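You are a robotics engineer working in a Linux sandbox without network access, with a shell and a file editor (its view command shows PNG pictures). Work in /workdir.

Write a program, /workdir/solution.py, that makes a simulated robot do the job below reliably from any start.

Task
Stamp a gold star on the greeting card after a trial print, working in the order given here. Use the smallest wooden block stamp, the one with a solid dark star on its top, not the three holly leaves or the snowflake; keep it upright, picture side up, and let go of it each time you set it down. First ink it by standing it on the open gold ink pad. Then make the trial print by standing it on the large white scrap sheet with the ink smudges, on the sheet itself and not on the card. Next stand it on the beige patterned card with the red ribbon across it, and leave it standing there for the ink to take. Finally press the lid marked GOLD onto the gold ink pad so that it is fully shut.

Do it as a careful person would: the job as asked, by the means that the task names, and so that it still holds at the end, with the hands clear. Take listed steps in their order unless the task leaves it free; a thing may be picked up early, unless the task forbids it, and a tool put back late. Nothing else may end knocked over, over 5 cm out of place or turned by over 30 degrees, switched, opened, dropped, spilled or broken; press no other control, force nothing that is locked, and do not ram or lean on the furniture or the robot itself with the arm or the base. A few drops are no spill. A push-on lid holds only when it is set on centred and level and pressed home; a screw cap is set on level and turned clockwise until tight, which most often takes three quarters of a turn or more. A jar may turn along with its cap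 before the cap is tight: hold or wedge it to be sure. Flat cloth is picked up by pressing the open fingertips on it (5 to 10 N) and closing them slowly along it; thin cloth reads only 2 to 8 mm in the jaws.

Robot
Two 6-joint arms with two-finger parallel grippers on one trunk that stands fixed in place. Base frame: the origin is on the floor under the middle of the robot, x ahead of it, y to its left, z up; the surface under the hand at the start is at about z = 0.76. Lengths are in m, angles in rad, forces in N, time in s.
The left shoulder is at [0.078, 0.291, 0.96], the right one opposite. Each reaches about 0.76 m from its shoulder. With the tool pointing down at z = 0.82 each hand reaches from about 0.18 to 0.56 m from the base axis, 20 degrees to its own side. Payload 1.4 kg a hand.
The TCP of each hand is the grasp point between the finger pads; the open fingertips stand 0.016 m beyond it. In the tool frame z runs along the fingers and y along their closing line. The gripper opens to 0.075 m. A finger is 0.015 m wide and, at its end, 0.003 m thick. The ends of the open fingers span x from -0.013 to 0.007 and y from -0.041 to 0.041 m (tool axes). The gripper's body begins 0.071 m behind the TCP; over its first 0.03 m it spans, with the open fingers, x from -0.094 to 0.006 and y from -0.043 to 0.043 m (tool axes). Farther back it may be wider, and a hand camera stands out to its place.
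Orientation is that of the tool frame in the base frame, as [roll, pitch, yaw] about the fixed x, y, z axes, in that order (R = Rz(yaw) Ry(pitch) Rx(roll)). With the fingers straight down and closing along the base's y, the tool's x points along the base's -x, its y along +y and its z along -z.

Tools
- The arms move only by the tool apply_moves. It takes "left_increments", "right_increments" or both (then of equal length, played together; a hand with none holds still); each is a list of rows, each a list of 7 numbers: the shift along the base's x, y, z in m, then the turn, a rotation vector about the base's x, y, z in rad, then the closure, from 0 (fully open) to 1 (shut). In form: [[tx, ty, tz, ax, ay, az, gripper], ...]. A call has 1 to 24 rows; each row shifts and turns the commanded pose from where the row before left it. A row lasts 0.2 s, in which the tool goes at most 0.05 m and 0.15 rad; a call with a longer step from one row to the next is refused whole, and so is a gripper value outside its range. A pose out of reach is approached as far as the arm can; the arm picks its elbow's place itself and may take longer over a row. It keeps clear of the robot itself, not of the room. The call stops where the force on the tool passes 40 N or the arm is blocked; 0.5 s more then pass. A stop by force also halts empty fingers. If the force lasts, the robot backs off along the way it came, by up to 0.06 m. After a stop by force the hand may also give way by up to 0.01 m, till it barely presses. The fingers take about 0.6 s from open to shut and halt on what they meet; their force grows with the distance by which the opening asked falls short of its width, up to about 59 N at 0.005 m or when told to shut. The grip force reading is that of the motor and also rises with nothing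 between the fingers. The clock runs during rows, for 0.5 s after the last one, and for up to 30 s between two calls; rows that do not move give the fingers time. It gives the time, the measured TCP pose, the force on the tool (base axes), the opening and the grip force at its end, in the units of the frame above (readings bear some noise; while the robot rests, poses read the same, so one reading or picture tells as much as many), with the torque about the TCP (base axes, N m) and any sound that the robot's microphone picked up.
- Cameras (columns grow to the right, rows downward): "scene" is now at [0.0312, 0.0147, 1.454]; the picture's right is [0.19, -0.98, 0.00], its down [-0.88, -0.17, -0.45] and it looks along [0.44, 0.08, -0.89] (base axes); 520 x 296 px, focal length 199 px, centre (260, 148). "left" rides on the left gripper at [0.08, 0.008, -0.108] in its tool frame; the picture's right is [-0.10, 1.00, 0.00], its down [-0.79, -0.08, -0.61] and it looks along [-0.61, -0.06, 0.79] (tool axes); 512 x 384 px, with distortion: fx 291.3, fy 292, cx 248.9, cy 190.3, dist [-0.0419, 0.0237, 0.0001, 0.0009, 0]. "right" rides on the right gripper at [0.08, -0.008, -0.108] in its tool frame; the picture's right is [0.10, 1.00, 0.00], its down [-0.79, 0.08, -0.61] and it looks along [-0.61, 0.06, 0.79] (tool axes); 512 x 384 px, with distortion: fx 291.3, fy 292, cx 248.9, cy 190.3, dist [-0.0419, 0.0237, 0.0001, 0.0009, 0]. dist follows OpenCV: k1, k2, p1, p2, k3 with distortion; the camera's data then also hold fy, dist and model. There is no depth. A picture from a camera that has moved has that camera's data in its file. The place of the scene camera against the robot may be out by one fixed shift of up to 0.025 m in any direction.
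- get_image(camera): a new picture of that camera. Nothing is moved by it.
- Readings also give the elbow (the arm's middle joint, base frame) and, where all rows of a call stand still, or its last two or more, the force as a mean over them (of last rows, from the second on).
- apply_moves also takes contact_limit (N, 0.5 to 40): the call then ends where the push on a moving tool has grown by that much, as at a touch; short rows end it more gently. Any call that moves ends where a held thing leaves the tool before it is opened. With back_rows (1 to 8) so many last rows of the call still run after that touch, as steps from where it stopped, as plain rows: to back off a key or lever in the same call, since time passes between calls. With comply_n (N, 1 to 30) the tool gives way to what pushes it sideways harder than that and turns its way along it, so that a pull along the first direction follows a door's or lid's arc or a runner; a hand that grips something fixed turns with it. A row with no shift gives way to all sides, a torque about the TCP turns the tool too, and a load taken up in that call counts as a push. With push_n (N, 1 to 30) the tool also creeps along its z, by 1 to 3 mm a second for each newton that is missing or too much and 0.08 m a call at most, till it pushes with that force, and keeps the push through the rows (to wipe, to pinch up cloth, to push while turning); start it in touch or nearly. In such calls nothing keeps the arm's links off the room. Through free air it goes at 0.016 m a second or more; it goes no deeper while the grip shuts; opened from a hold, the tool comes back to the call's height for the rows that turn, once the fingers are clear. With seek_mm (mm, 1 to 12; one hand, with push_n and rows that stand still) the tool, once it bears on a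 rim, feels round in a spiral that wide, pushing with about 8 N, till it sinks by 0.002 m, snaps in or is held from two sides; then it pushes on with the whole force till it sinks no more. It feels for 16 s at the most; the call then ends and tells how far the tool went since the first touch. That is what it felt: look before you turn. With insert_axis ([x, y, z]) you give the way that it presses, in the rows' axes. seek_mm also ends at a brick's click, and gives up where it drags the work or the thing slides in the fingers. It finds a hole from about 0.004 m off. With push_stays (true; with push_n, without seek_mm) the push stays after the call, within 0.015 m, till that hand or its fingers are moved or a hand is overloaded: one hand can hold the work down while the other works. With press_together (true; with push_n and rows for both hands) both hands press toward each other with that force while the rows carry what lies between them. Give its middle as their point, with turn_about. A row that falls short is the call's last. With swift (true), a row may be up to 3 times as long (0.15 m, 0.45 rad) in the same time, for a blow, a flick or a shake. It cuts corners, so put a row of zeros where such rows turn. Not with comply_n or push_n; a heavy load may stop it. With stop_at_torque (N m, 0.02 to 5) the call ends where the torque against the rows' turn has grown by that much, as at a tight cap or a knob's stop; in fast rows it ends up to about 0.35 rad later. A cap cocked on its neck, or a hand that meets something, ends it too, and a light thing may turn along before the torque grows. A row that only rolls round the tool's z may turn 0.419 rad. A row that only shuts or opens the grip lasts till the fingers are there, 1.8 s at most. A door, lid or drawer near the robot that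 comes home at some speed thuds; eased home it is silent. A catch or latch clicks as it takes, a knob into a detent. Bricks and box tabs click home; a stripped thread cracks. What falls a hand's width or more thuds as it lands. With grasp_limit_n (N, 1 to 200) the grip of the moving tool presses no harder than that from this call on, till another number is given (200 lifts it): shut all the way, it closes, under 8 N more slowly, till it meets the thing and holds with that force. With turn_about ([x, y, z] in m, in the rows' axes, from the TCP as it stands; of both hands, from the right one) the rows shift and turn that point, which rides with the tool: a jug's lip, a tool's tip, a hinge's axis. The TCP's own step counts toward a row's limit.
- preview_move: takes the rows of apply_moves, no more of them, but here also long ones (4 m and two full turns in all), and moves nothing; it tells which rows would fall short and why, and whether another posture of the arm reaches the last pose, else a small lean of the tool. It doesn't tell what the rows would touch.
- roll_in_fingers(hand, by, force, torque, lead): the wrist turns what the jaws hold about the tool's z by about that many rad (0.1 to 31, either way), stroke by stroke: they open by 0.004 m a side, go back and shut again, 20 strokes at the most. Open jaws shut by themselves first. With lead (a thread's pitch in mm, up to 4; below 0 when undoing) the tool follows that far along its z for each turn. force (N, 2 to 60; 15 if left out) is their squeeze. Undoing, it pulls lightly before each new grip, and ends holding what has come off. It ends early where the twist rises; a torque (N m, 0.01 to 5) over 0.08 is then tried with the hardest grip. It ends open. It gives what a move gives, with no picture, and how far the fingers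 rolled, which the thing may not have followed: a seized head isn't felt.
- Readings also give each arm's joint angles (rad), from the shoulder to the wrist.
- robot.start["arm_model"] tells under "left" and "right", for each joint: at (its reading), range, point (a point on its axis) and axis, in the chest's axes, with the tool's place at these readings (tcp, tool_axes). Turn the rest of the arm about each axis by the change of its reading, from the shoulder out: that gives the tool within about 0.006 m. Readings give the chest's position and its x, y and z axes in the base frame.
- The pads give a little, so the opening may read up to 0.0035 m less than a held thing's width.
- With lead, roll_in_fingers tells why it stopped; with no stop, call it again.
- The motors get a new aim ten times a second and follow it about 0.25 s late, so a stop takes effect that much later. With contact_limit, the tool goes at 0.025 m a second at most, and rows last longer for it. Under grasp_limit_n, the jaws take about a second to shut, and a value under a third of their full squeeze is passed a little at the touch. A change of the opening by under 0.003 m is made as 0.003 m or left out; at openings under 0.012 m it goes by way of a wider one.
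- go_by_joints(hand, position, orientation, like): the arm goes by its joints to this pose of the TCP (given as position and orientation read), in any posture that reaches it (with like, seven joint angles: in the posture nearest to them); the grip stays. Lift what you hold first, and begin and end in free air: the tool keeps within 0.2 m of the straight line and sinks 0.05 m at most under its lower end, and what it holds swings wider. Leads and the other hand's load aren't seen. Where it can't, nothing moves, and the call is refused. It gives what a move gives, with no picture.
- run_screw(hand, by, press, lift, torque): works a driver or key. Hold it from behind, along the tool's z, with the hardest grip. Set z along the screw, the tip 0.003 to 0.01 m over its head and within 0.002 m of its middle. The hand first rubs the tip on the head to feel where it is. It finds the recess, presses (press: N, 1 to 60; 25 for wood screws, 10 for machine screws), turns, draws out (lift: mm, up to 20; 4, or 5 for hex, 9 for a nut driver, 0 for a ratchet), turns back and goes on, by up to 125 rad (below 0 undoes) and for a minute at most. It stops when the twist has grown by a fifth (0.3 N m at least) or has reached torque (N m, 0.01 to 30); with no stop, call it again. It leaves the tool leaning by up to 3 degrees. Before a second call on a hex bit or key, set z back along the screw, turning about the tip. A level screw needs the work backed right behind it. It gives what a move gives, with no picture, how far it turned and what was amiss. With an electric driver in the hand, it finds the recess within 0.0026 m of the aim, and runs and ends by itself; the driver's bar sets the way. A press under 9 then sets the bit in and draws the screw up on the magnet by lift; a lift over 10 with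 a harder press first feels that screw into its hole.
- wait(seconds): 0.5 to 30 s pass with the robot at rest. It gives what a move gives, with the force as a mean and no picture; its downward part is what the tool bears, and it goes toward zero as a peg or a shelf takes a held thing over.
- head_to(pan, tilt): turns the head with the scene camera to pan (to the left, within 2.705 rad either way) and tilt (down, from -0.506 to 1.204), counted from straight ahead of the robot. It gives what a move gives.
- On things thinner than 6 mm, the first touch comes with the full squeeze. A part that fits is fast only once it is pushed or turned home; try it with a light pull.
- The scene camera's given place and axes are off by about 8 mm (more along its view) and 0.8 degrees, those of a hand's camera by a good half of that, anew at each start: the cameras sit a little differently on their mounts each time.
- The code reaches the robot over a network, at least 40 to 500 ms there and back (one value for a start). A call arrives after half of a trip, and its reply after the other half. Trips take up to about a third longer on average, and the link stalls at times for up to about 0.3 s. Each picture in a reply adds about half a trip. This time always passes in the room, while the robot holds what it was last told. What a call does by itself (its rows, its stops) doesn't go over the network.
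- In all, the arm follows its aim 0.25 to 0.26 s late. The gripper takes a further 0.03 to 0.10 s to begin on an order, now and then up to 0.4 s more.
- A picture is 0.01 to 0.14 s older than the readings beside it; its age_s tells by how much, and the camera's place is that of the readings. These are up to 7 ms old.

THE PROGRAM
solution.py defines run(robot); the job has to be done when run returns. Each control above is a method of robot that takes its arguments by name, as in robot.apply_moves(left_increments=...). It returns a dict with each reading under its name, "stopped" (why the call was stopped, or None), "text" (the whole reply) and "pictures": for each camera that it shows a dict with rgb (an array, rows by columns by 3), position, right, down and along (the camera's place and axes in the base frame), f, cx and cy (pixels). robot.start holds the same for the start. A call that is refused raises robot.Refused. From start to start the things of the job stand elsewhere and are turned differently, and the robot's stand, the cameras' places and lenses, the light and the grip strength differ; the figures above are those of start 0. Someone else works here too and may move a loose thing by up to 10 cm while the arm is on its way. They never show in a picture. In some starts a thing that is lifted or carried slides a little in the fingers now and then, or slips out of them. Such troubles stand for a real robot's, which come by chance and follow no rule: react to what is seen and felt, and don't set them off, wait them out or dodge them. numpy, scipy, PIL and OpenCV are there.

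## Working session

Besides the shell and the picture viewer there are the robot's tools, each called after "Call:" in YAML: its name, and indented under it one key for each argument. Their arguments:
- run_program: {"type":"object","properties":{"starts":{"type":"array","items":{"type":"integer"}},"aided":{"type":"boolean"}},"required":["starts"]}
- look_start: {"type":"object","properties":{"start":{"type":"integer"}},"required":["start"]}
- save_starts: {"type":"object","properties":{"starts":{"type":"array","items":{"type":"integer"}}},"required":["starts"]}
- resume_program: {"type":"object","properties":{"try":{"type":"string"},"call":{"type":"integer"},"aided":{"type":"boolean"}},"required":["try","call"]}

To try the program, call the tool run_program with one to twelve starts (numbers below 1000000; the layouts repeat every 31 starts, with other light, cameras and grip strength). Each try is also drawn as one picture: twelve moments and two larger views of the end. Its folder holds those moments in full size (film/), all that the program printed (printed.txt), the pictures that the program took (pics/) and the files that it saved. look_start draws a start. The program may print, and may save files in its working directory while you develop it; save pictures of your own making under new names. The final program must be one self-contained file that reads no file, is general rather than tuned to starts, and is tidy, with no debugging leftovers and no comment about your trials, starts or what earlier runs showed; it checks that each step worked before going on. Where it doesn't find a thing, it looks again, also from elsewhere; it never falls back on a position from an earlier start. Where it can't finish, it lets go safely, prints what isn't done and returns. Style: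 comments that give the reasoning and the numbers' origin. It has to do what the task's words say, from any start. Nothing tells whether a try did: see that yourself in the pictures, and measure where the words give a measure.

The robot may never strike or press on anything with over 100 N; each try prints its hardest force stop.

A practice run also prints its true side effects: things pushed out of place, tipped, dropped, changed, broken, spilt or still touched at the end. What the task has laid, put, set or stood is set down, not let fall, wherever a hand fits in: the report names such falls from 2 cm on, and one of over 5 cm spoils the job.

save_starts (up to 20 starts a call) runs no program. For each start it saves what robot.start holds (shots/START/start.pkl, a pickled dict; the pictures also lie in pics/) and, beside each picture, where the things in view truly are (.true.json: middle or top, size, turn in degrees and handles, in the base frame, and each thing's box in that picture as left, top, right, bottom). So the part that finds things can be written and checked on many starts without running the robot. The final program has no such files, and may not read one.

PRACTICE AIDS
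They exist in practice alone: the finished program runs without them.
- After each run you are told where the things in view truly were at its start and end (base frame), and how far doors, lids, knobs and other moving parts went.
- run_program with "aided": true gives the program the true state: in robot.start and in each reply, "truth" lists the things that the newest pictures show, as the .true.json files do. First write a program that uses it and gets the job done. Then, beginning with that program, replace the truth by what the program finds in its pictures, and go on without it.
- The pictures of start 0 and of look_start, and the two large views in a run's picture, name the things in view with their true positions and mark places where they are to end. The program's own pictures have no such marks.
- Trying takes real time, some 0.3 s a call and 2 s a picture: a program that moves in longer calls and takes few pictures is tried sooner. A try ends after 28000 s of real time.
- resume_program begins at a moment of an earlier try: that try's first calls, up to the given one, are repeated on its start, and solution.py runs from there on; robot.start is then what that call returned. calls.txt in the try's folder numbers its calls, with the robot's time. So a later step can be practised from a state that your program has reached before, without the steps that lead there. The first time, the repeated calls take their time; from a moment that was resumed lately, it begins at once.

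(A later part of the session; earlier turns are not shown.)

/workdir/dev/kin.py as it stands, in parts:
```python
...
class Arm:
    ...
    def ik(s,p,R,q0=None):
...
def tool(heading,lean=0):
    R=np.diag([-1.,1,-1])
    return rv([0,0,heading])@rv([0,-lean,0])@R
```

View /workdir/view/a.png

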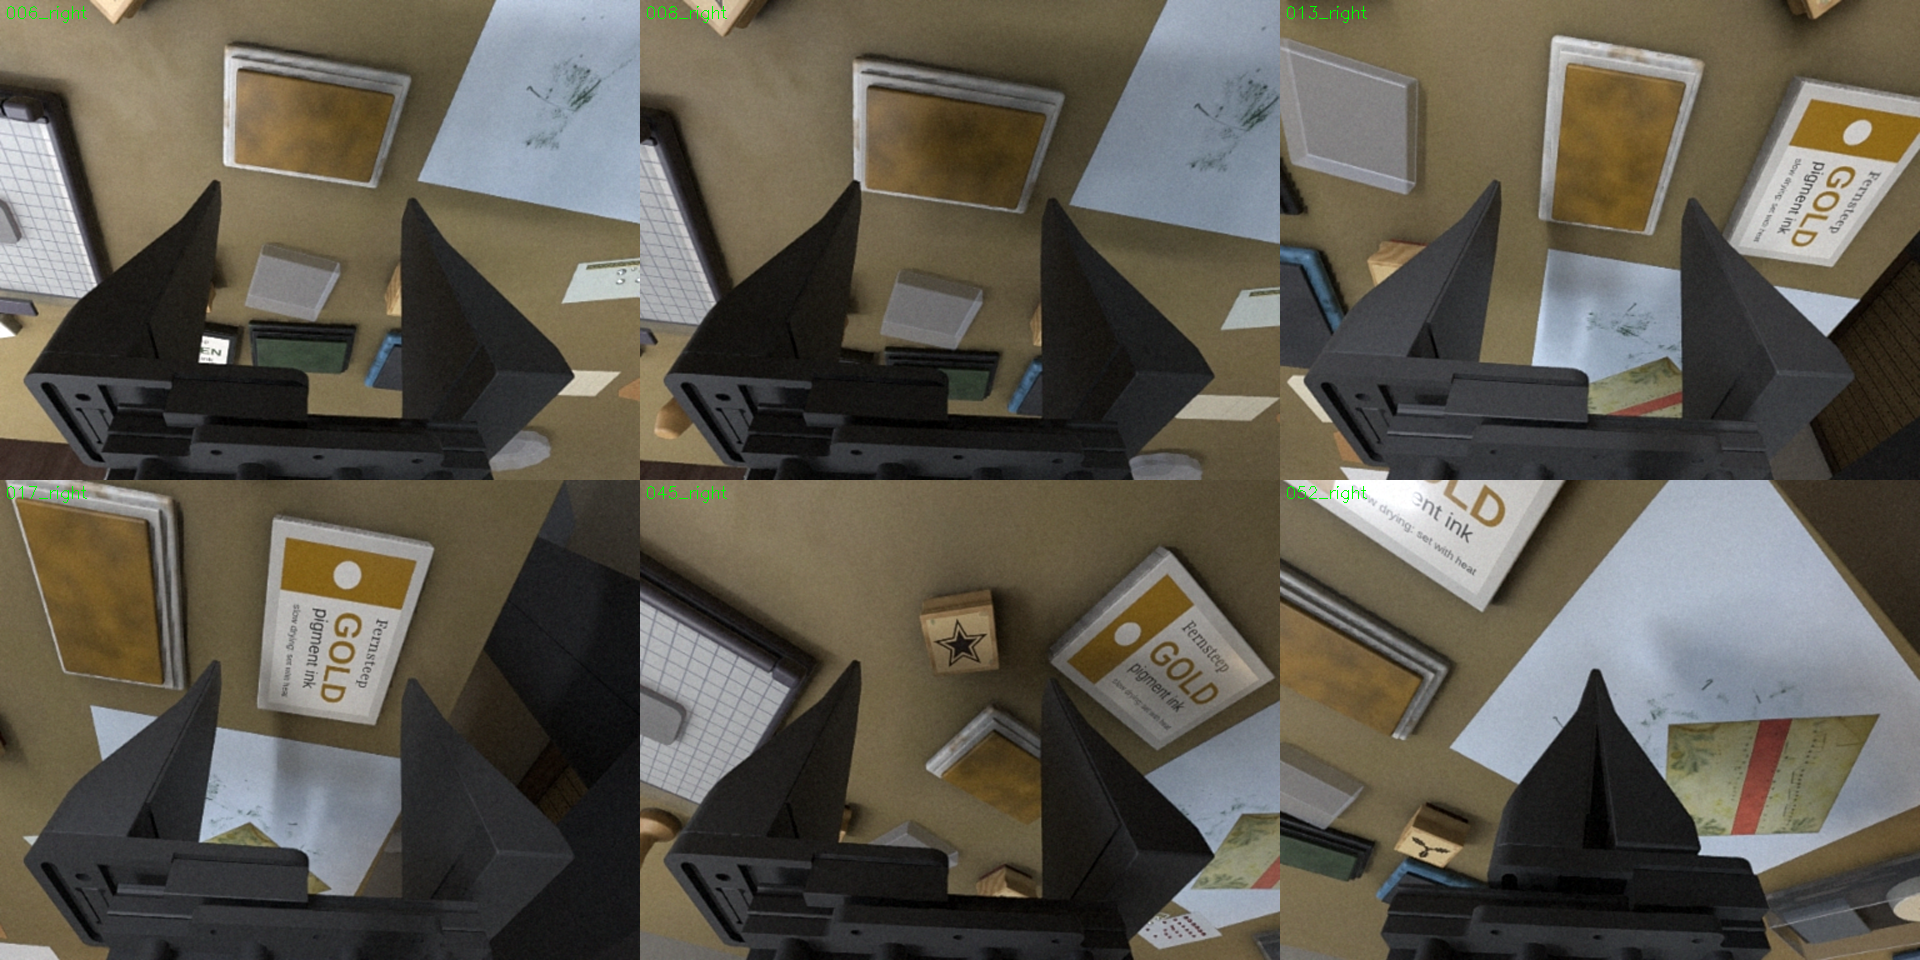

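```bash
cd /workdir; python3 - <<'E'
import cv2,numpy as np
P='runs/004_start3/pics/'
def c(f,x,y,w,h,s): return cv2.resize(cv2.imread(P+f)[y:y+h,x:x+w],None,fx=s,fy=s,interpolation=cv2.INTER_CUBIC)
a=np.hstack([c('008_right.png',155,30,200,170,4.5),c('013_right.png',165,20,200,170,4.5)])
b=np.hstack([c('017_right.png',155,20,200,190,4.5),c('045_right.png',155,50,200,190,4.5)])
cv2.imwrite('view/a.png',np.vstack([a,b]))
E
```

```text
(no output)
```

View /workdir/view/a.png

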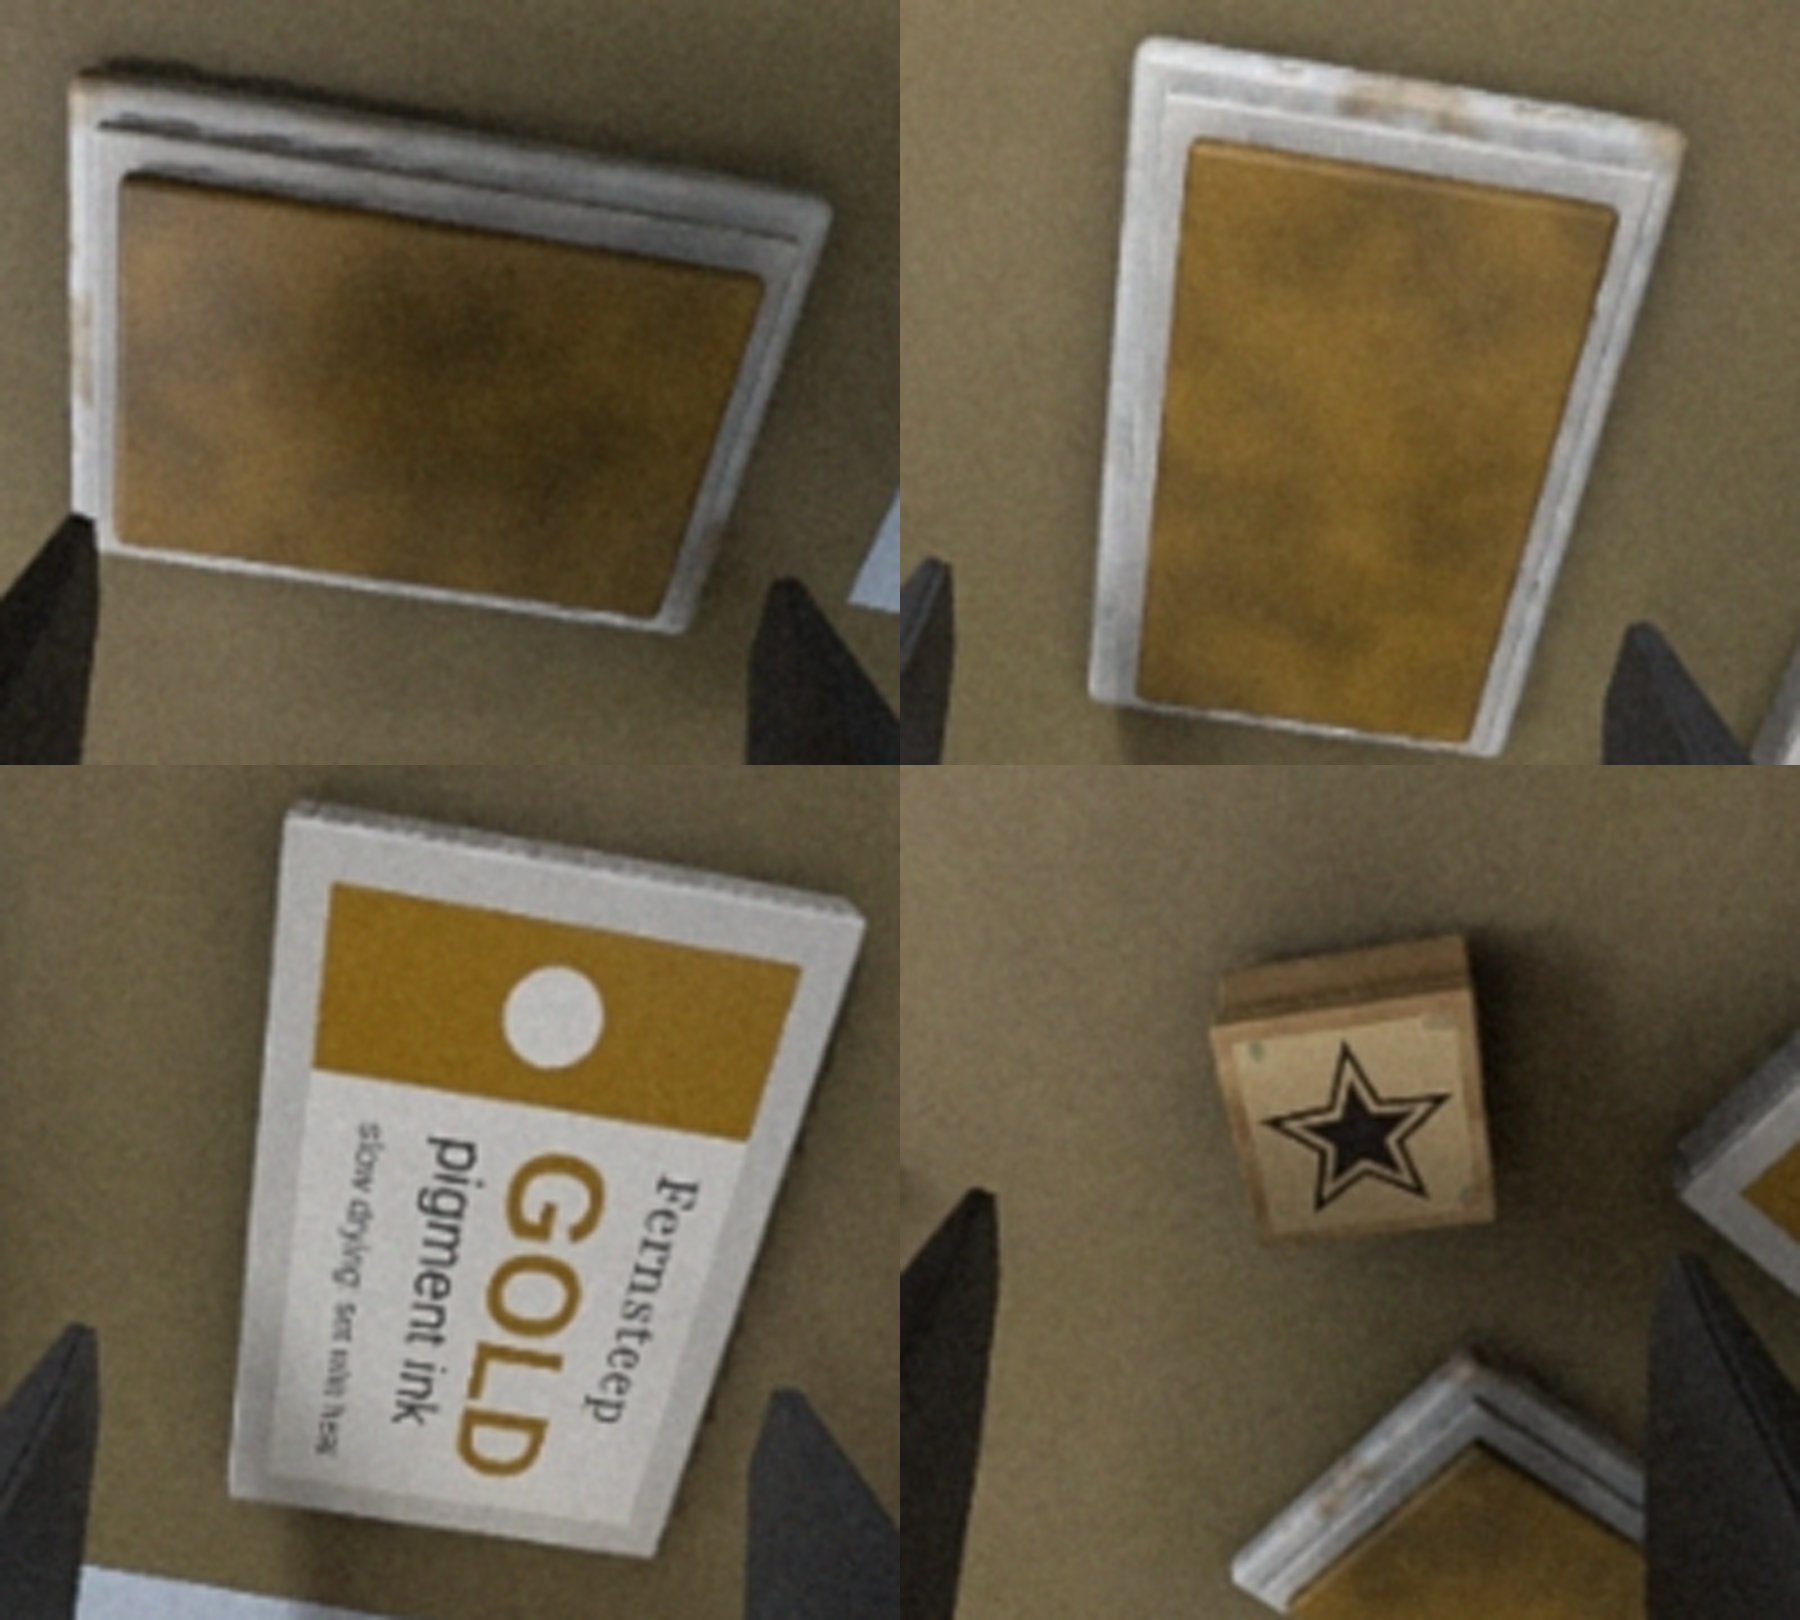

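```bash
cd /workdir; python3 - <<'E'
import cv2,numpy as np,pickle
rows=[]
for cam in ['right','left']:
  for ss in [[0,1,2,3],[4,5,8,12]]:
    r=[]
    for s in ss:
        d=pickle.load(open(f'shots/{s}/start.pkl','rb'))
        im=d['pictures'][cam]['rgb'][130:230,130:370,::-1]
        im=(255*(im/255.)**0.6).astype(np.uint8)
        r.append(cv2.resize(im,None,fx=2,fy=2,interpolation=cv2.INTER_CUBIC))
    rows.append(np.hstack(r))
cv2.imwrite('view/a.png',np.vstack(rows))
d=pickle.load(open('shots/3/start.pkl','rb'))
from scipy.spatial.transform import Rotation as Rot
for s in range(4):
  d=pickle.load(open(f'shots/{s}/start.pkl','rb'))
  for h in ['left','right']:
    p=d['pictures'][h];R=Rot.from_euler('xyz',d[h+'_orientation']).as_matrix()
    print(h,R.T@(p['position']-d[h+'_position']),(R.T@np.c_[p['right'],p['down'],p['along']]).T.round(4).tolist(),p['f'],p['cx'],p['cy'])
E
```

```text
left [ 0.0798974   0.00867551 -0.10781318] [[-0.0984, 0.9951, 0.0002], [-0.7865, -0.0776, -0.6129], [-0.6098, -0.0605, 0.7902]] 291.3 248.9 190.3
right [ 0.07935746 -0.00771681 -0.10831114] [[0.0949, 0.9955, -0.0001], [-0.7876, 0.075, -0.6116], [-0.6089, 0.0581, 0.7911]] 291.3 248.9 190.3
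left [ 0.07863183  0.00778838 -0.10817092] [[-0.0966, 0.9953, 0.0009], [-0.7864, -0.0757, -0.6133], [-0.6103, -0.06, 0.7898]] 291.3 248.9 190.3
right [ 0.07999819 -0.00835834 -0.10831767] [[0.0975, 0.9953, -0.0002], [-0.7861, 0.077, -0.6132], [-0.6103, 0.06, 0.7899]] 291.3 248.9 190.3
left [ 0.07978026  0.00679894 -0.10812042] [[-0.0981, 0.9951, -0.0009], [-0.7866, -0.078, -0.6125], [-0.6096, -0.0593, 0.7905]] 291.3 248.9 190.3
right [ 0.08024091 -0.0078206  -0.10861549] [[0.0967, 0.9953, 0.0005], [-0.7879, 0.0769, -0.6111], [-0.6081, 0.0587, 0.7917]] 291.3 248.9 190.3
left [ 0.08086465  0.00808468 -0.10785085] [[-0.0981, 0.9952, 0.0001], [-0.7869, -0.0775, -0.6122], [-0.6092, -0.0602, 0.7907]] 291.3 248.9 190.3
right [ 0.07971344 -0.00755206 -0.10816046] [[0.0982, 0.9952, 0.0009], [-0.7873, 0.0781, -0.6116], [-0.6087, 0.0594, 0.7912]] 291.3 248.9 190.3
```

View /workdir/view/a.png

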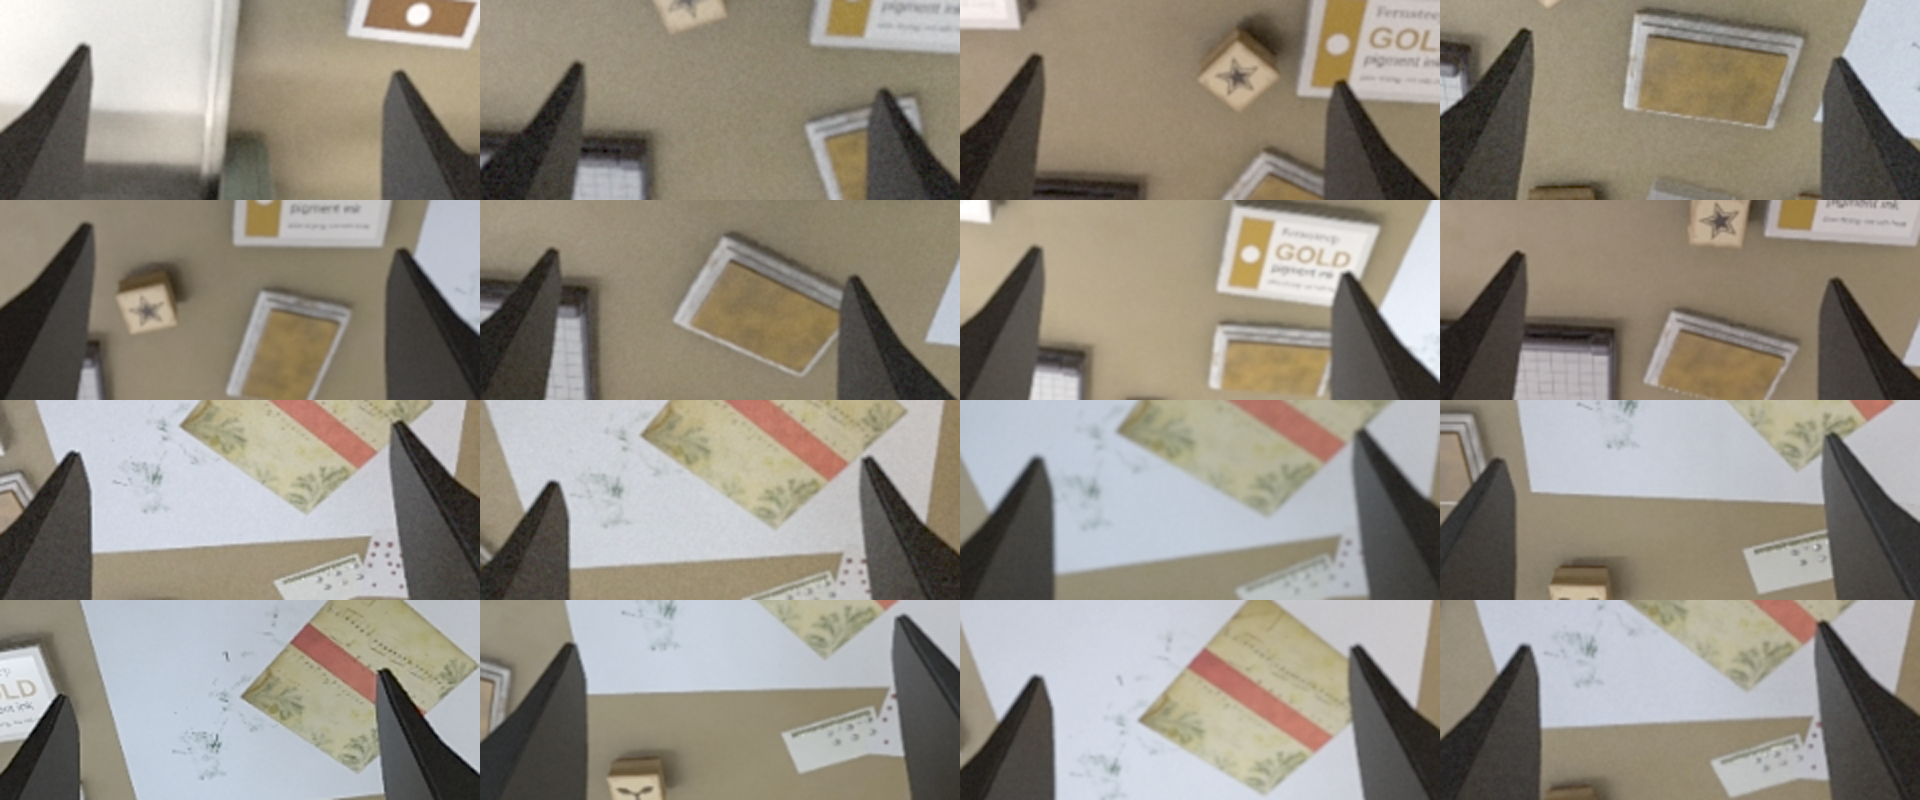

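```bash
cd /workdir; cat > dev/v0.py <<'E'
import numpy as np, cv2, pickle
from scipy.spatial.transform import Rotation as Rot
def rv(v): return Rot.from_rotvec(v).as_matrix()
def pose(R=np.eye(3),p=(0,0,0)):
    T=np.eye(4);T[:3,:3]=R;T[:3,3]=p;return T
def app(T,P): return P@T[:3,:3].T+T[:3,3]
inv=np.linalg.inv
class View:
    def __init__(s,p):
        s.rgb=p['rgb'].astype(np.float32); s.p=p
        s.T=pose(Rot.from_matrix(np.c_[p['right'],p['down'],p['along']]).as_matrix(),p['position'])
        s.f=np.array([p['f'],p.get('fy',p['f'])]);s.c=np.array([p['cx'],p['cy']]);s.d=np.array(p.get('dist',np.zeros(5)))
    def px(s,P):
        x=P[...,:2]/P[...,2:3];r=(x**2).sum(-1,keepdims=True);k1,k2,p1,p2,_=s.d
        xy=x[...,:1]*x[...,1:]
        return s.c+s.f*(x*(1+k1*r+k2*r*r)+2*xy*[p1,p2]+(r+2*x*x)*[p2,p1])
    def ray(s,uv):
        K=np.array([[s.f[0],0,s.c[0]],[0,s.f[1],s.c[1]],[0,0,1]])
        x=cv2.undistortPoints(np.array(uv,float).reshape(-1,1,2),K,s.d).reshape(-1,2)
        return np.c_[x,np.ones(len(x))]
    def samp(s,uv,img=None):
        uv=uv.astype(np.float32)
        return cv2.remap(s.rgb if img is None else img,uv[...,0],uv[...,1],cv2.INTER_CUBIC)
    def rect(s,Tco,hx,hy,z,res):
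        x=np.arange(-hx,hx+1e-9,res);y=np.arange(-hy,hy+1e-9,res)
        X,Y=np.meshgrid(x,y)
        return s.samp(s.px(app(Tco,np.stack([X,Y,X*0+z],-1))))
def rect_edges(x0,x1,y0,y1,z,sign,step=0.003,m=0.003):
    P=[];N=[]
    for x,n in((x0,-1),(x1,1)):
        for y in np.arange(y0+m,y1-m+1e-9,step): P.append([x,y,z]);N.append([n,0,0])
    for y,n in((y0,-1),(y1,1)):
        for x in np.arange(x0+m,x1-m+1e-9,step): P.append([x,y,z]);N.append([0,n,0])
    return np.array(P),np.array(N,float),np.full(len(P),sign)
def box_sil(Tco,hx,hy,z0,z1,sign,**k):
    P,N,S=rect_edges(-hx,hx,-hy,hy,z1,sign,**k)
    c=inv(Tco)[:3,3]
    P[((c-P)*N).sum(1)>0,2]=z0
    return P,N,S
def cat(*E): return tuple(np.concatenate(a) for a in zip(*E))
def measure(v,T,E,w,ch=2):
    P,N,S=E
    uv=v.px(app(T,P));t=v.px(app(T,P+1e-4*np.cross([0,0,1],N)))-uv;t/=np.linalg.norm(t,axis=1)[:,None]
    n=np.c_[t[:,1],-t[:,0]];n*=np.sign(((v.px(app(T,P+1e-4*N))-uv)*n).sum(1))[:,None]
    s=np.arange(-w-1,w+1.01,0.5)
    img=cv2.GaussianBlur(v.rgb[...,ch],(0,0),0.6)
    pr=sum(v.samp(uv[:,None]+s[None,:,None]*n[:,None]+k*t[:,None],img) for k in(-1.5,0,1.5))/3
    g=-(pr[:,2:]-pr[:,:-2])*S[:,None];s=s[1:-1]
    i=np.argmax(g[:,1:-1],1)+1;r=np.arange(len(i));a,b,c=g[r,i-1],g[r,i],g[r,i+1]
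    off=s[i]+0.5*np.clip(0.5*(a-c)/np.minimum(a-2*b+c,-1e-6),-1,1)
    ok=(b>4)&(b>=a)&(b>=c)&(uv[:,0]>6)&(uv[:,0]<506)&(uv[:,1]>6)&(uv[:,1]<378)
    dark=v.samp(uv[:,None]+np.array([-4,0,4])[None,:,None]*n[:,None],cv2.GaussianBlur(v.rgb.max(2),(0,0),1)).min(1)<50
    return uv,n,off,ok&~dark
def fit(v,T,ef,ws=(8,5,3,2,2),ch=2):
    for w in ws:
        E=ef(T);uv,n,off,ok=measure(v,T,E,w,ch);tgt=uv+n*off[:,None]
        for it in range(6):
            res=lambda T:((v.px(app(T,E[0]))-tgt)*n).sum(1)
            r=res(T);J=np.stack([(res(T@pose(rv(d[3:]),d[:3]))-r)/1e-5 for d in np.eye(6)*1e-5],1)
            W=ok/(1+(r/(w/5))**2)
            H=J.T@(J*W[:,None])+np.diag([1/0.01**2]*3+[1/0.1**2]*3)*0.1
            d=-np.linalg.solve(H,J.T@(W*r));T=T@pose(rv(d[3:]),d[:3])
    return T,r[ok],np.sqrt(np.diag(inv(H)))*0.3
def tpose(t): return pose(rv([0,0,np.radians(t['yaw'])]),[*t['centre'][:2],0.76])
def draw(v,T,E,im,sc,col=(0,255,0)):
    for u in v.px(app(T,E[0])): cv2.circle(im,tuple(np.round((u+0.5)*sc-0.5).astype(int)),1,col,-1)
E
cat > /tmp/d.py <<'E'
import sys; sys.path.insert(0,'dev')
from v0 import *
L=pickle.load(open('runs/004_start3/log.pkl','rb'))
T={t['name']:t for t in L[0]['truth']}
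pics=[];last=None
for r in L[1:]:
    if 'right_position' in r: last=r
    if r['pictures']: pics.append((View(r['pictures']['right']),last))
for v,r in pics[:8]:
    Tt=pose(Rot.from_euler('xyz',r['right_orientation']).as_matrix(),r['right_position'])
    M=inv(Tt)@v.T;print(M[:3,3].round(4),M[:3,:3].T.round(4).tolist())
ims=[]
for k in [0,1,2,4,5,6]:
    v=pics[k][0]
    im=cv2.resize(v.p['rgb'][...,::-1],None,fx=1.25,fy=1.25)
    for n,h in[('gold ink pad lid',(.048,.034,0,.012)),('gold ink pad',(.048,.034,0,.007)),('scrap card sheet',(.1395,.108,0,0)),('star stamp',(.016,.016,0,.024))]:
        Tc=inv(v.T)@tpose(T[n]);draw(v,Tc,box_sil(Tc,*h,1),im,1.25)
    ims.append(im)
cv2.imwrite('view/a.png',np.vstack([np.hstack(ims[:3]),np.hstack(ims[3:])]))
E
python3 /tmp/d.py
```

```text
[ 0.0792 -0.0074 -0.108 ] [[0.0979, 0.9952, -0.0001], [-0.7866, 0.0773, -0.6126], [-0.6096, 0.0601, 0.7904]]
[ 0.0798 -0.0075 -0.1084] [[0.0972, 0.9953, 0.0005], [-0.7872, 0.0772, -0.6119], [-0.609, 0.0591, 0.7909]]
[ 0.0796 -0.0074 -0.108 ] [[0.0973, 0.9953, 0.0012], [-0.7874, 0.0777, -0.6115], [-0.6087, 0.0585, 0.7912]]
[ 0.0795 -0.0077 -0.1081] [[0.0972, 0.9953, 0.0002], [-0.788, 0.077, -0.6108], [-0.608, 0.0592, 0.7918]]
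[ 0.0793 -0.0079 -0.1084] [[0.097, 0.9953, -0.0004], [-0.7873, 0.0765, -0.6118], [-0.6089, 0.0597, 0.791]]
[ 0.0795 -0.0077 -0.1082] [[0.0972, 0.9953, -0.0005], [-0.7884, 0.0766, -0.6104], [-0.6075, 0.0597, 0.7921]]
[ 0.0799 -0.0076 -0.1086] [[0.0966, 0.9953, 0.0006], [-0.7877, 0.0769, -0.6113], [-0.6085, 0.0586, 0.7914]]
[ 0.0793 -0.008  -0.1084] [[0.0975, 0.9952, -0.0016], [-0.7875, 0.0762, -0.6115], [-0.6085, 0.0609, 0.7912]]
```

View /workdir/view/a.png

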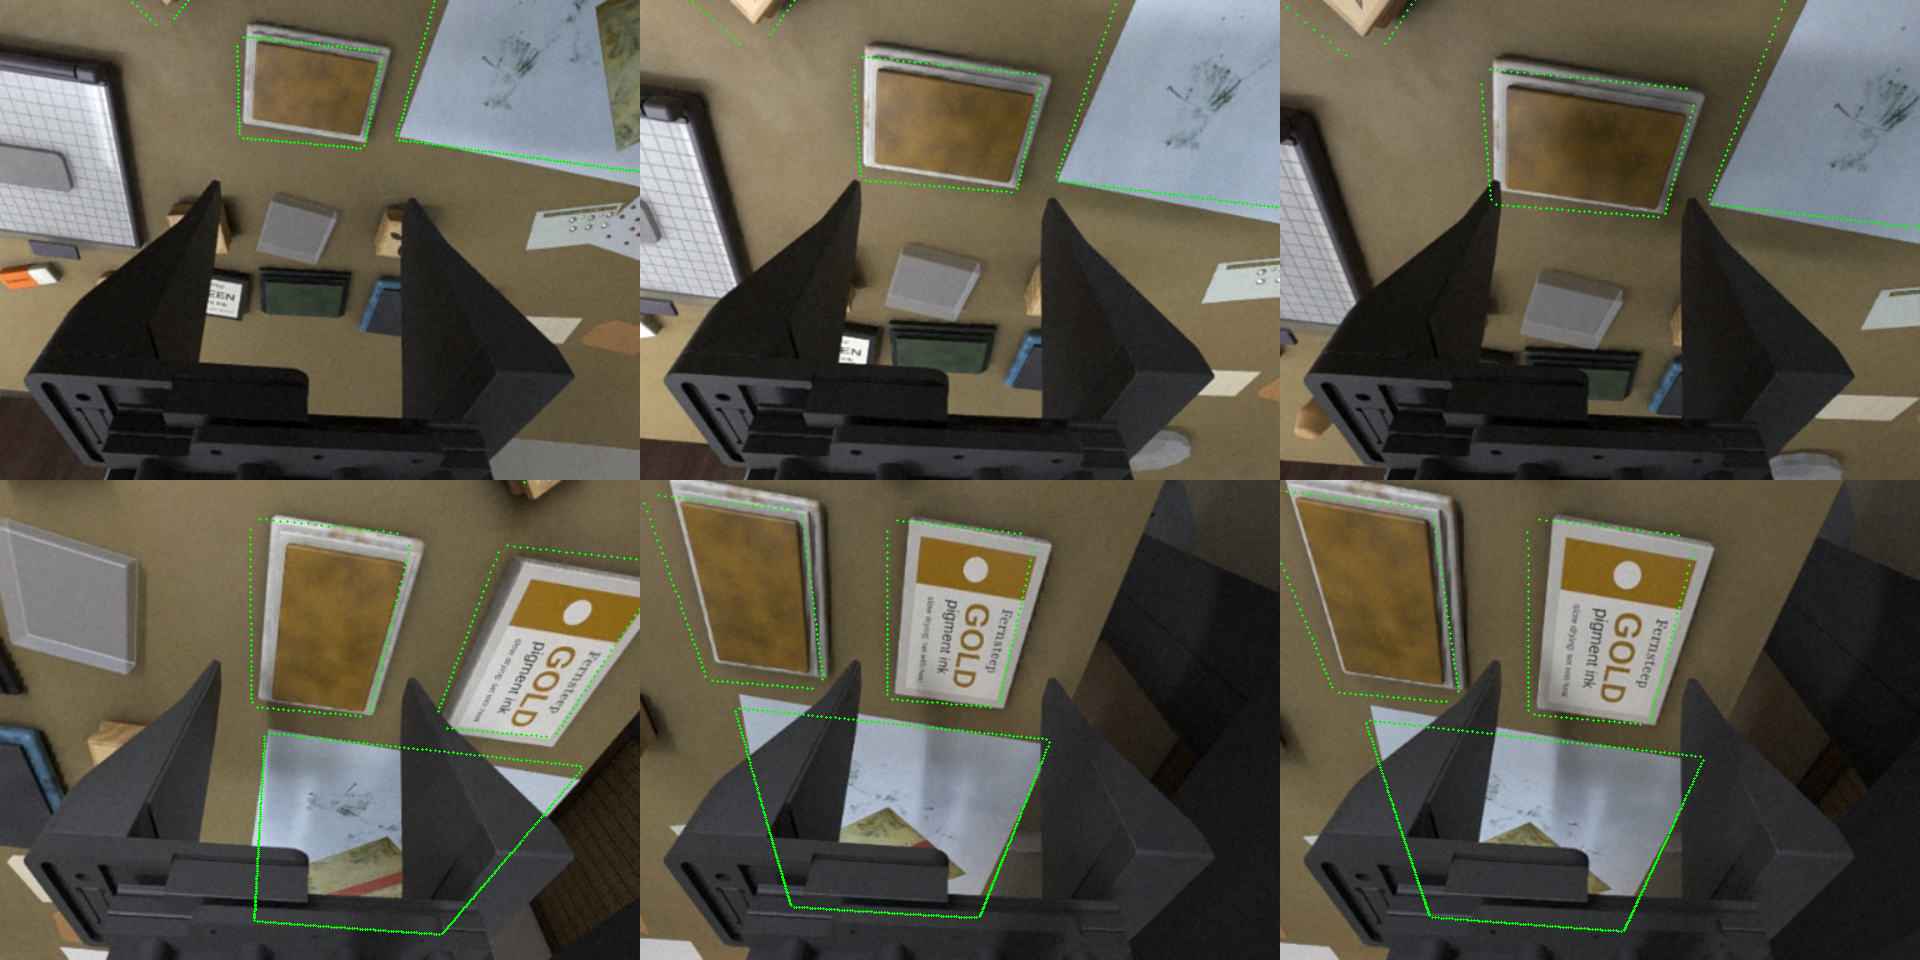

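```bash
cd /workdir; cat > /tmp/d.py <<'E'
import sys; sys.path.insert(0,'dev')
from v0 import *
np.set_printoptions(precision=2,suppress=True,linewidth=150)
L=pickle.load(open('runs/004_start3/log.pkl','rb'))
T={t['name']:t for t in L[0]['truth']}
pics=[];last=None
for r in L[1:]:
    if 'right_position' in r: last=r
    if r['pictures']: pics.append((View(r['pictures']['right']),last))
def ef(Tc):
    E=[]
    for n,h in[('gold ink pad lid',(.048,.034,0,.012)),('gold ink pad',(.048,.034,0.001,.0065)),('scrap card sheet',(.1395,.108,0,0))]:
        To=tpose(T[n]);P,N,S=box_sil(Tc@To,*h,1);E.append((app(To,P),N@To[:3,:3].T,S))
    return cat(*E)
ims=[];TT=[]
for k,(v,r) in enumerate(pics):
    Tc,res,sd=fit(v,inv(v.T),ef,ws=(25,20,15,10,6,4,3,2,2))
    TT.append(Tc)
    Tt=pose(Rot.from_euler('xyz',r['right_orientation']).as_matrix(),r['right_position'])
    D=inv(Tt)@inv(Tc)@inv(v.T)@Tt
    print(k,len(res),res.std().round(2),'tool err',D[:3,3]*1000,np.degrees(Rot.from_matrix(D[:3,:3]).as_rotvec()),r['right_joint angles'])
    if k in[0,1,2,4,5,6]:
        im=cv2.resize(v.p['rgb'][...,::-1],None,fx=1.25,fy=1.25);draw(v,Tc,ef(Tc),im,1.25);ims.append(im)
cv2.imwrite('view/a.png',np.vstack([np.hstack(ims[:3]),np.hstack(ims[3:])]))
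def R(k,n,z,hx=.055,hy=.04):
    im=np.clip(pics[k][0].rect(TT[k]@tpose(T[n]),hx,hy,z,0.0002),0,255).astype(np.uint8)[::-1,:,::-1].copy()
    for x in range(-50,51,10): cv2.line(im,(int(275+x*5),0),(int(275+x*5),12),(0,255,0))
    for y in range(-40,41,10): cv2.line(im,(0,int(200+y*5)),(12,int(200+y*5)),(0,255,0))
    return im
cv2.imwrite('view/b.png',np.vstack([np.hstack([R(6,'gold ink pad lid',.012),R(2,'gold ink pad',.0155),R(4,'gold ink pad',.0155)]),np.hstack([R(18,'star stamp',.024),R(2,'gold ink pad',.012),R(4,'gold ink pad',.012)])]))
E
python3 /tmp/d.py
```

```text
0 201 0.21 tool err [ 8.53  6.01 -3.33] [ 3.33 -4.81 -2.96] [0.511, 0.878, 0.0, 0.791, 1.466, 1.566, 0.511]
1 185 0.33 tool err [ 4.89  3.56 -2.93] [ 3.7  -4.6  -2.61] [0.511, 0.883, 0.0, 1.056, 1.192, 1.567, 0.513]
2 150 0.35 tool err [ 3.16  1.76 -3.22] [ 3.49 -4.15 -2.58] [0.51, 0.904, 0.0, 1.127, 1.096, 1.567, 0.511]
3 308 0.67 tool err [-3.71 -3.53 -3.98] [ 1.29  2.08 -3.17] [0.635, 0.829, 0.0, 1.197, 1.124, 1.571, -0.927]
4 313 0.51 tool err [-2.08 -3.74 -4.21] [ 1.43  1.36 -3.16] [0.637, 0.838, 0.0, 1.251, 1.031, 1.571, -0.925]
5 295 0.7 tool err [-5.05 -6.31 -4.76] [ 0.51  3.   -3.99] [0.808, 0.513, 0.0, 1.721, 0.916, 1.569, -0.766]
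6 286 0.31 tool err [-2.24 -5.03 -3.07] [ 1.43  1.28 -3.39] [0.81, 0.543, 0.0, 1.768, 0.815, 1.569, -0.764]
7 284 0.34 tool err [-2.07 -4.35 -3.  ] [ 1.56  1.07 -3.42] [0.808, 0.548, 0.0, 1.768, 0.815, 1.569, -0.764]
8 285 0.38 tool err [-2.53 -3.66 -2.69] [ 1.59  1.02 -3.51] [0.805, 0.548, 0.0, 1.768, 0.815, 1.569, -0.766]
9 290 0.94 tool err [-3.03 -3.48 -3.12] [ 1.53  1.13 -3.56] [0.805, 0.555, 0.0, 1.766, 0.817, 1.569, -0.766]
10 265 0.34 tool err [-3.54 -3.56 -3.15] [ 1.46  1.23 -3.65] [0.801, 0.557, 0.0, 1.758, 0.819, 1.569, -0.768]
11 265 0.28 tool err [-3.42 -3.47 -3.31] [ 1.43  1.25 -3.61] [0.798, 0.562, 0.0, 1.754, 0.819, 1.569, -0.771]
12 265 0.27 tool err [-3.12 -3.68 -3.2 ] [ 1.41  1.25 -3.57] [0.798, 0.562, 0.0, 1.754, 0.819, 1.569, -0.771]
13 267 0.34 tool err [-2.69 -4.25 -3.27] [ 1.4   1.26 -3.5 ] [0.799, 0.562, 0.0, 1.754, 0.819, 1.569, -0.771]
14 263 0.25 tool err [-2.03 -4.71 -3.09] [ 1.39  1.28 -3.36] [0.803, 0.562, 0.0, 1.758, 0.819, 1.569, -0.77]
15 264 0.26 tool err [-1.64 -5.06 -3.24] [ 1.4   1.33 -3.36] [0.805, 0.562, 0.0, 1.765, 0.815, 1.569, -0.768]
16 269 0.35 tool err [-1.76 -4.94 -3.11] [ 1.38  1.38 -3.33] [0.806, 0.562, 0.0, 1.773, 0.815, 1.569, -0.766]
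17 201 0.43 tool err [-2.95 -2.23 -2.88] [ 1.76 -0.6  -3.49] [0.429, 0.527, 0.0, 1.705, 0.925, 1.573, -0.084]
18 154 0.38 tool err [-2.58 -2.75 -3.74] [ 1.7  -0.53 -3.5 ] [0.429, 0.557, 0.0, 1.744, 0.833, 1.574, -0.08]
19 214 0.13 tool err [-3.89 -4.    0.84] [ 1.98 -1.33 -3.41] [0.85, 0.869, 0.0, 1.216, 1.049, 1.567, 0.344]
20 228 0.17 tool err [-3.73 -4.27  0.75] [ 2.   -1.29 -3.39] [0.85, 0.876, 0.0, 1.203, 1.058, 1.569, 0.346]
21 215 0.15 tool err [-3.75 -4.3   0.86] [ 1.97 -1.26 -3.38] [0.85, 0.876, 0.0, 1.203, 1.058, 1.571, 0.346]
```

View /workdir/view/b.png

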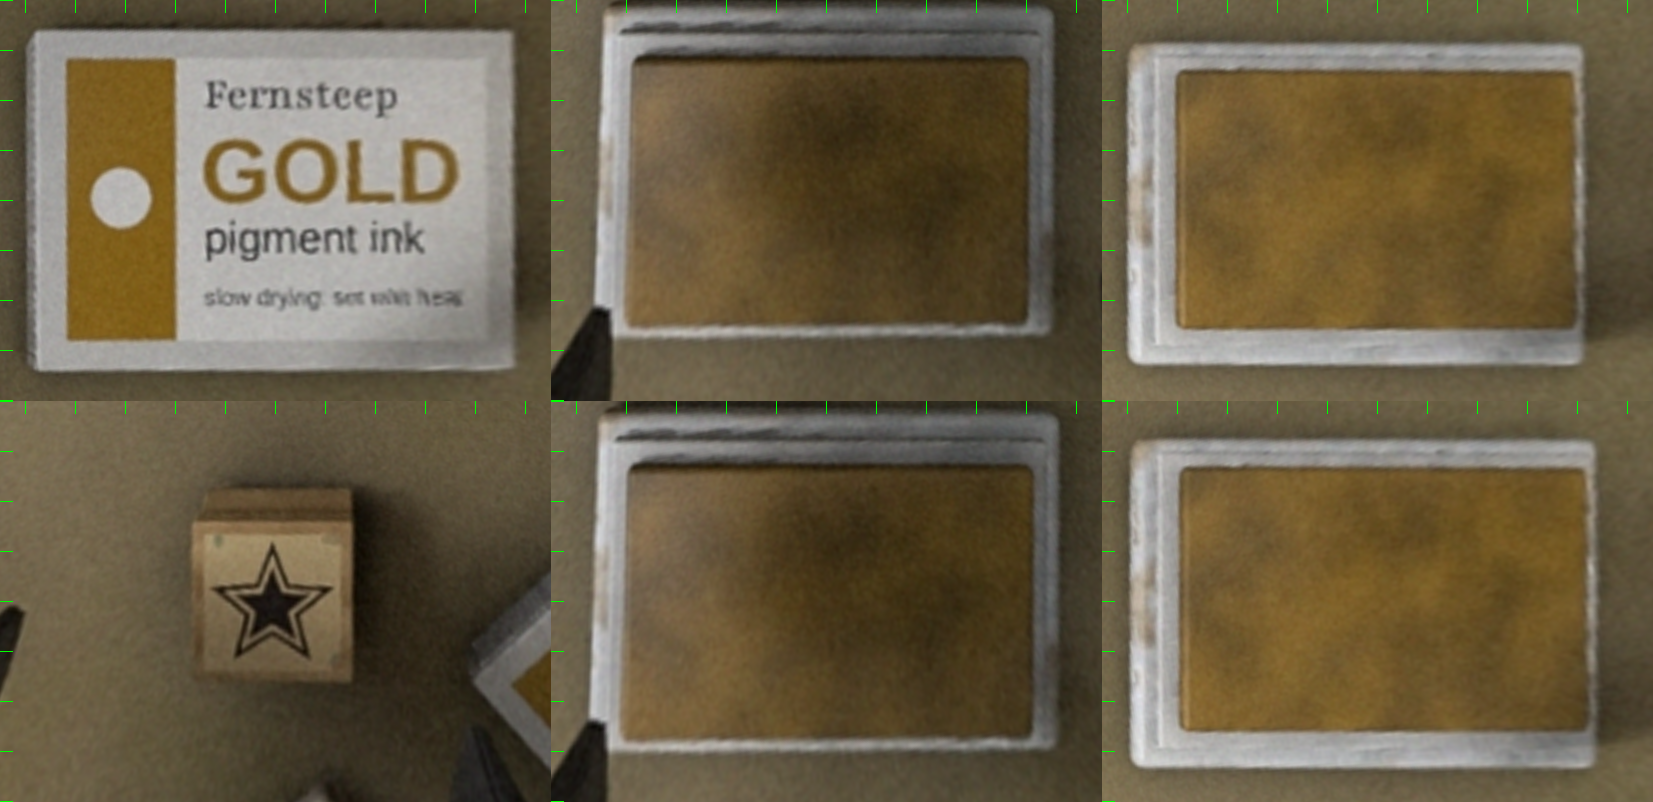

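```bash
cd /workdir; cat > /tmp/body.py <<'E'
import pickle
LOG=[]
class H:
    def __init__(s,robot,name):
        s.robot=robot;s.n=name;r=robot.start
        s.p=np.array(r[name+'_position']);s.R=Rot.from_euler('xyz',r[name+'_orientation']).as_matrix();s.g=0
        s.arm=Arm(r['arm_model'][name],np.array(r['chest position']))
    def go(s,p,R,g=None,step=0.04,**kw):
        p=np.array(p,float)
        if g is not None: s.g=g
        d=p-s.p;w=Rot.from_matrix(R@s.R.T).as_rotvec()
        n=int(max(1,np.ceil(np.linalg.norm(d)/step),np.ceil(np.linalg.norm(w)/0.14)))
        r=s.robot.apply_moves(**{s.n+'_increments':[[*(d/n),*(w/n),s.g]]*n},**kw)
        s.p=p;s.R=R
        if r['stopped']: print('STOP',r['stopped'])
        LOG.append(dict(r,cmd=(p,R),hand=s.n))
        return r
    def look(s):
        r=s.robot.get_image(camera=s.n);LOG.append(r);return r
    def view(s,p,h,leans=(0,10,20,30)):
        for lean in leans:
            R=tool(h,np.radians(lean));q,e=s.arm.ik(np.array(p),R)
            if e<1e-3 and q[3]>0.55 and abs(q[6])<2:
                s.go(p,R);s.look();return
def run(robot):
    T={t['name']:t for t in robot.start['truth']}
    LOG.append(robot.start)
    R=H(robot,'right');L=H(robot,'left')
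    L.go([0.25,0.33,0.99],L.R); L.look()
    R.go([0.28,R.p[1],0.99],R.R)
    sh=np.array(T['scrap card sheet']['centre'][:2])
    pad=np.array(T['gold ink pad']['centre'][:2]);lid=sh+[-0.034,-0.216];st=np.array(T['star stamp']['centre'][:2]);card=sh+[0,0.035]
    R.view([0.30,-0.15,0.97],0,(-10,0))
    R.view([0.40,-0.12,0.95],0,(0,10))
    R.view([0.33,0.02,0.95],0.5,(0,10))
    rng=np.random.default_rng(int(robot.start['pictures']['scene']['f']*10))
    h=rng.uniform(-0.6,1.2)
    R.view([*st,0.87],h);R.view([*st,0.83],h)
    h=np.radians((T['gold ink pad']['yaw']+60)%180-60)
    R.view([*pad,0.88],0.3);R.view([*pad,0.86],h);R.view([*pad,0.82],h)
    R.view([*lid,0.87],np.pi/2);R.view([*lid,0.82],np.pi/2)
    R.view([*(sh+[-0.055,-0.09]),0.84],0.6)
    R.go([0.28,-0.25,0.98],tool(0));R.look()
    L.view([*(sh+[-0.055,-0.09]),0.90],-0.4)
    L.view([*(sh+[-0.055,-0.09]),0.83],rng.uniform(-1.2,0.5))
    L.view([*card,0.90],0);L.view([*card,0.83],rng.uniform(-1.2,0.5))
    L.view([*lid,0.87],-np.pi/2)
    L.go([0.25,0.33,0.99],tool(0))
    pickle.dump(LOG,open('log.pkl','wb'))
E
cat dev/kin.py /tmp/body.py > solution.py
```

```text
(no output)
```

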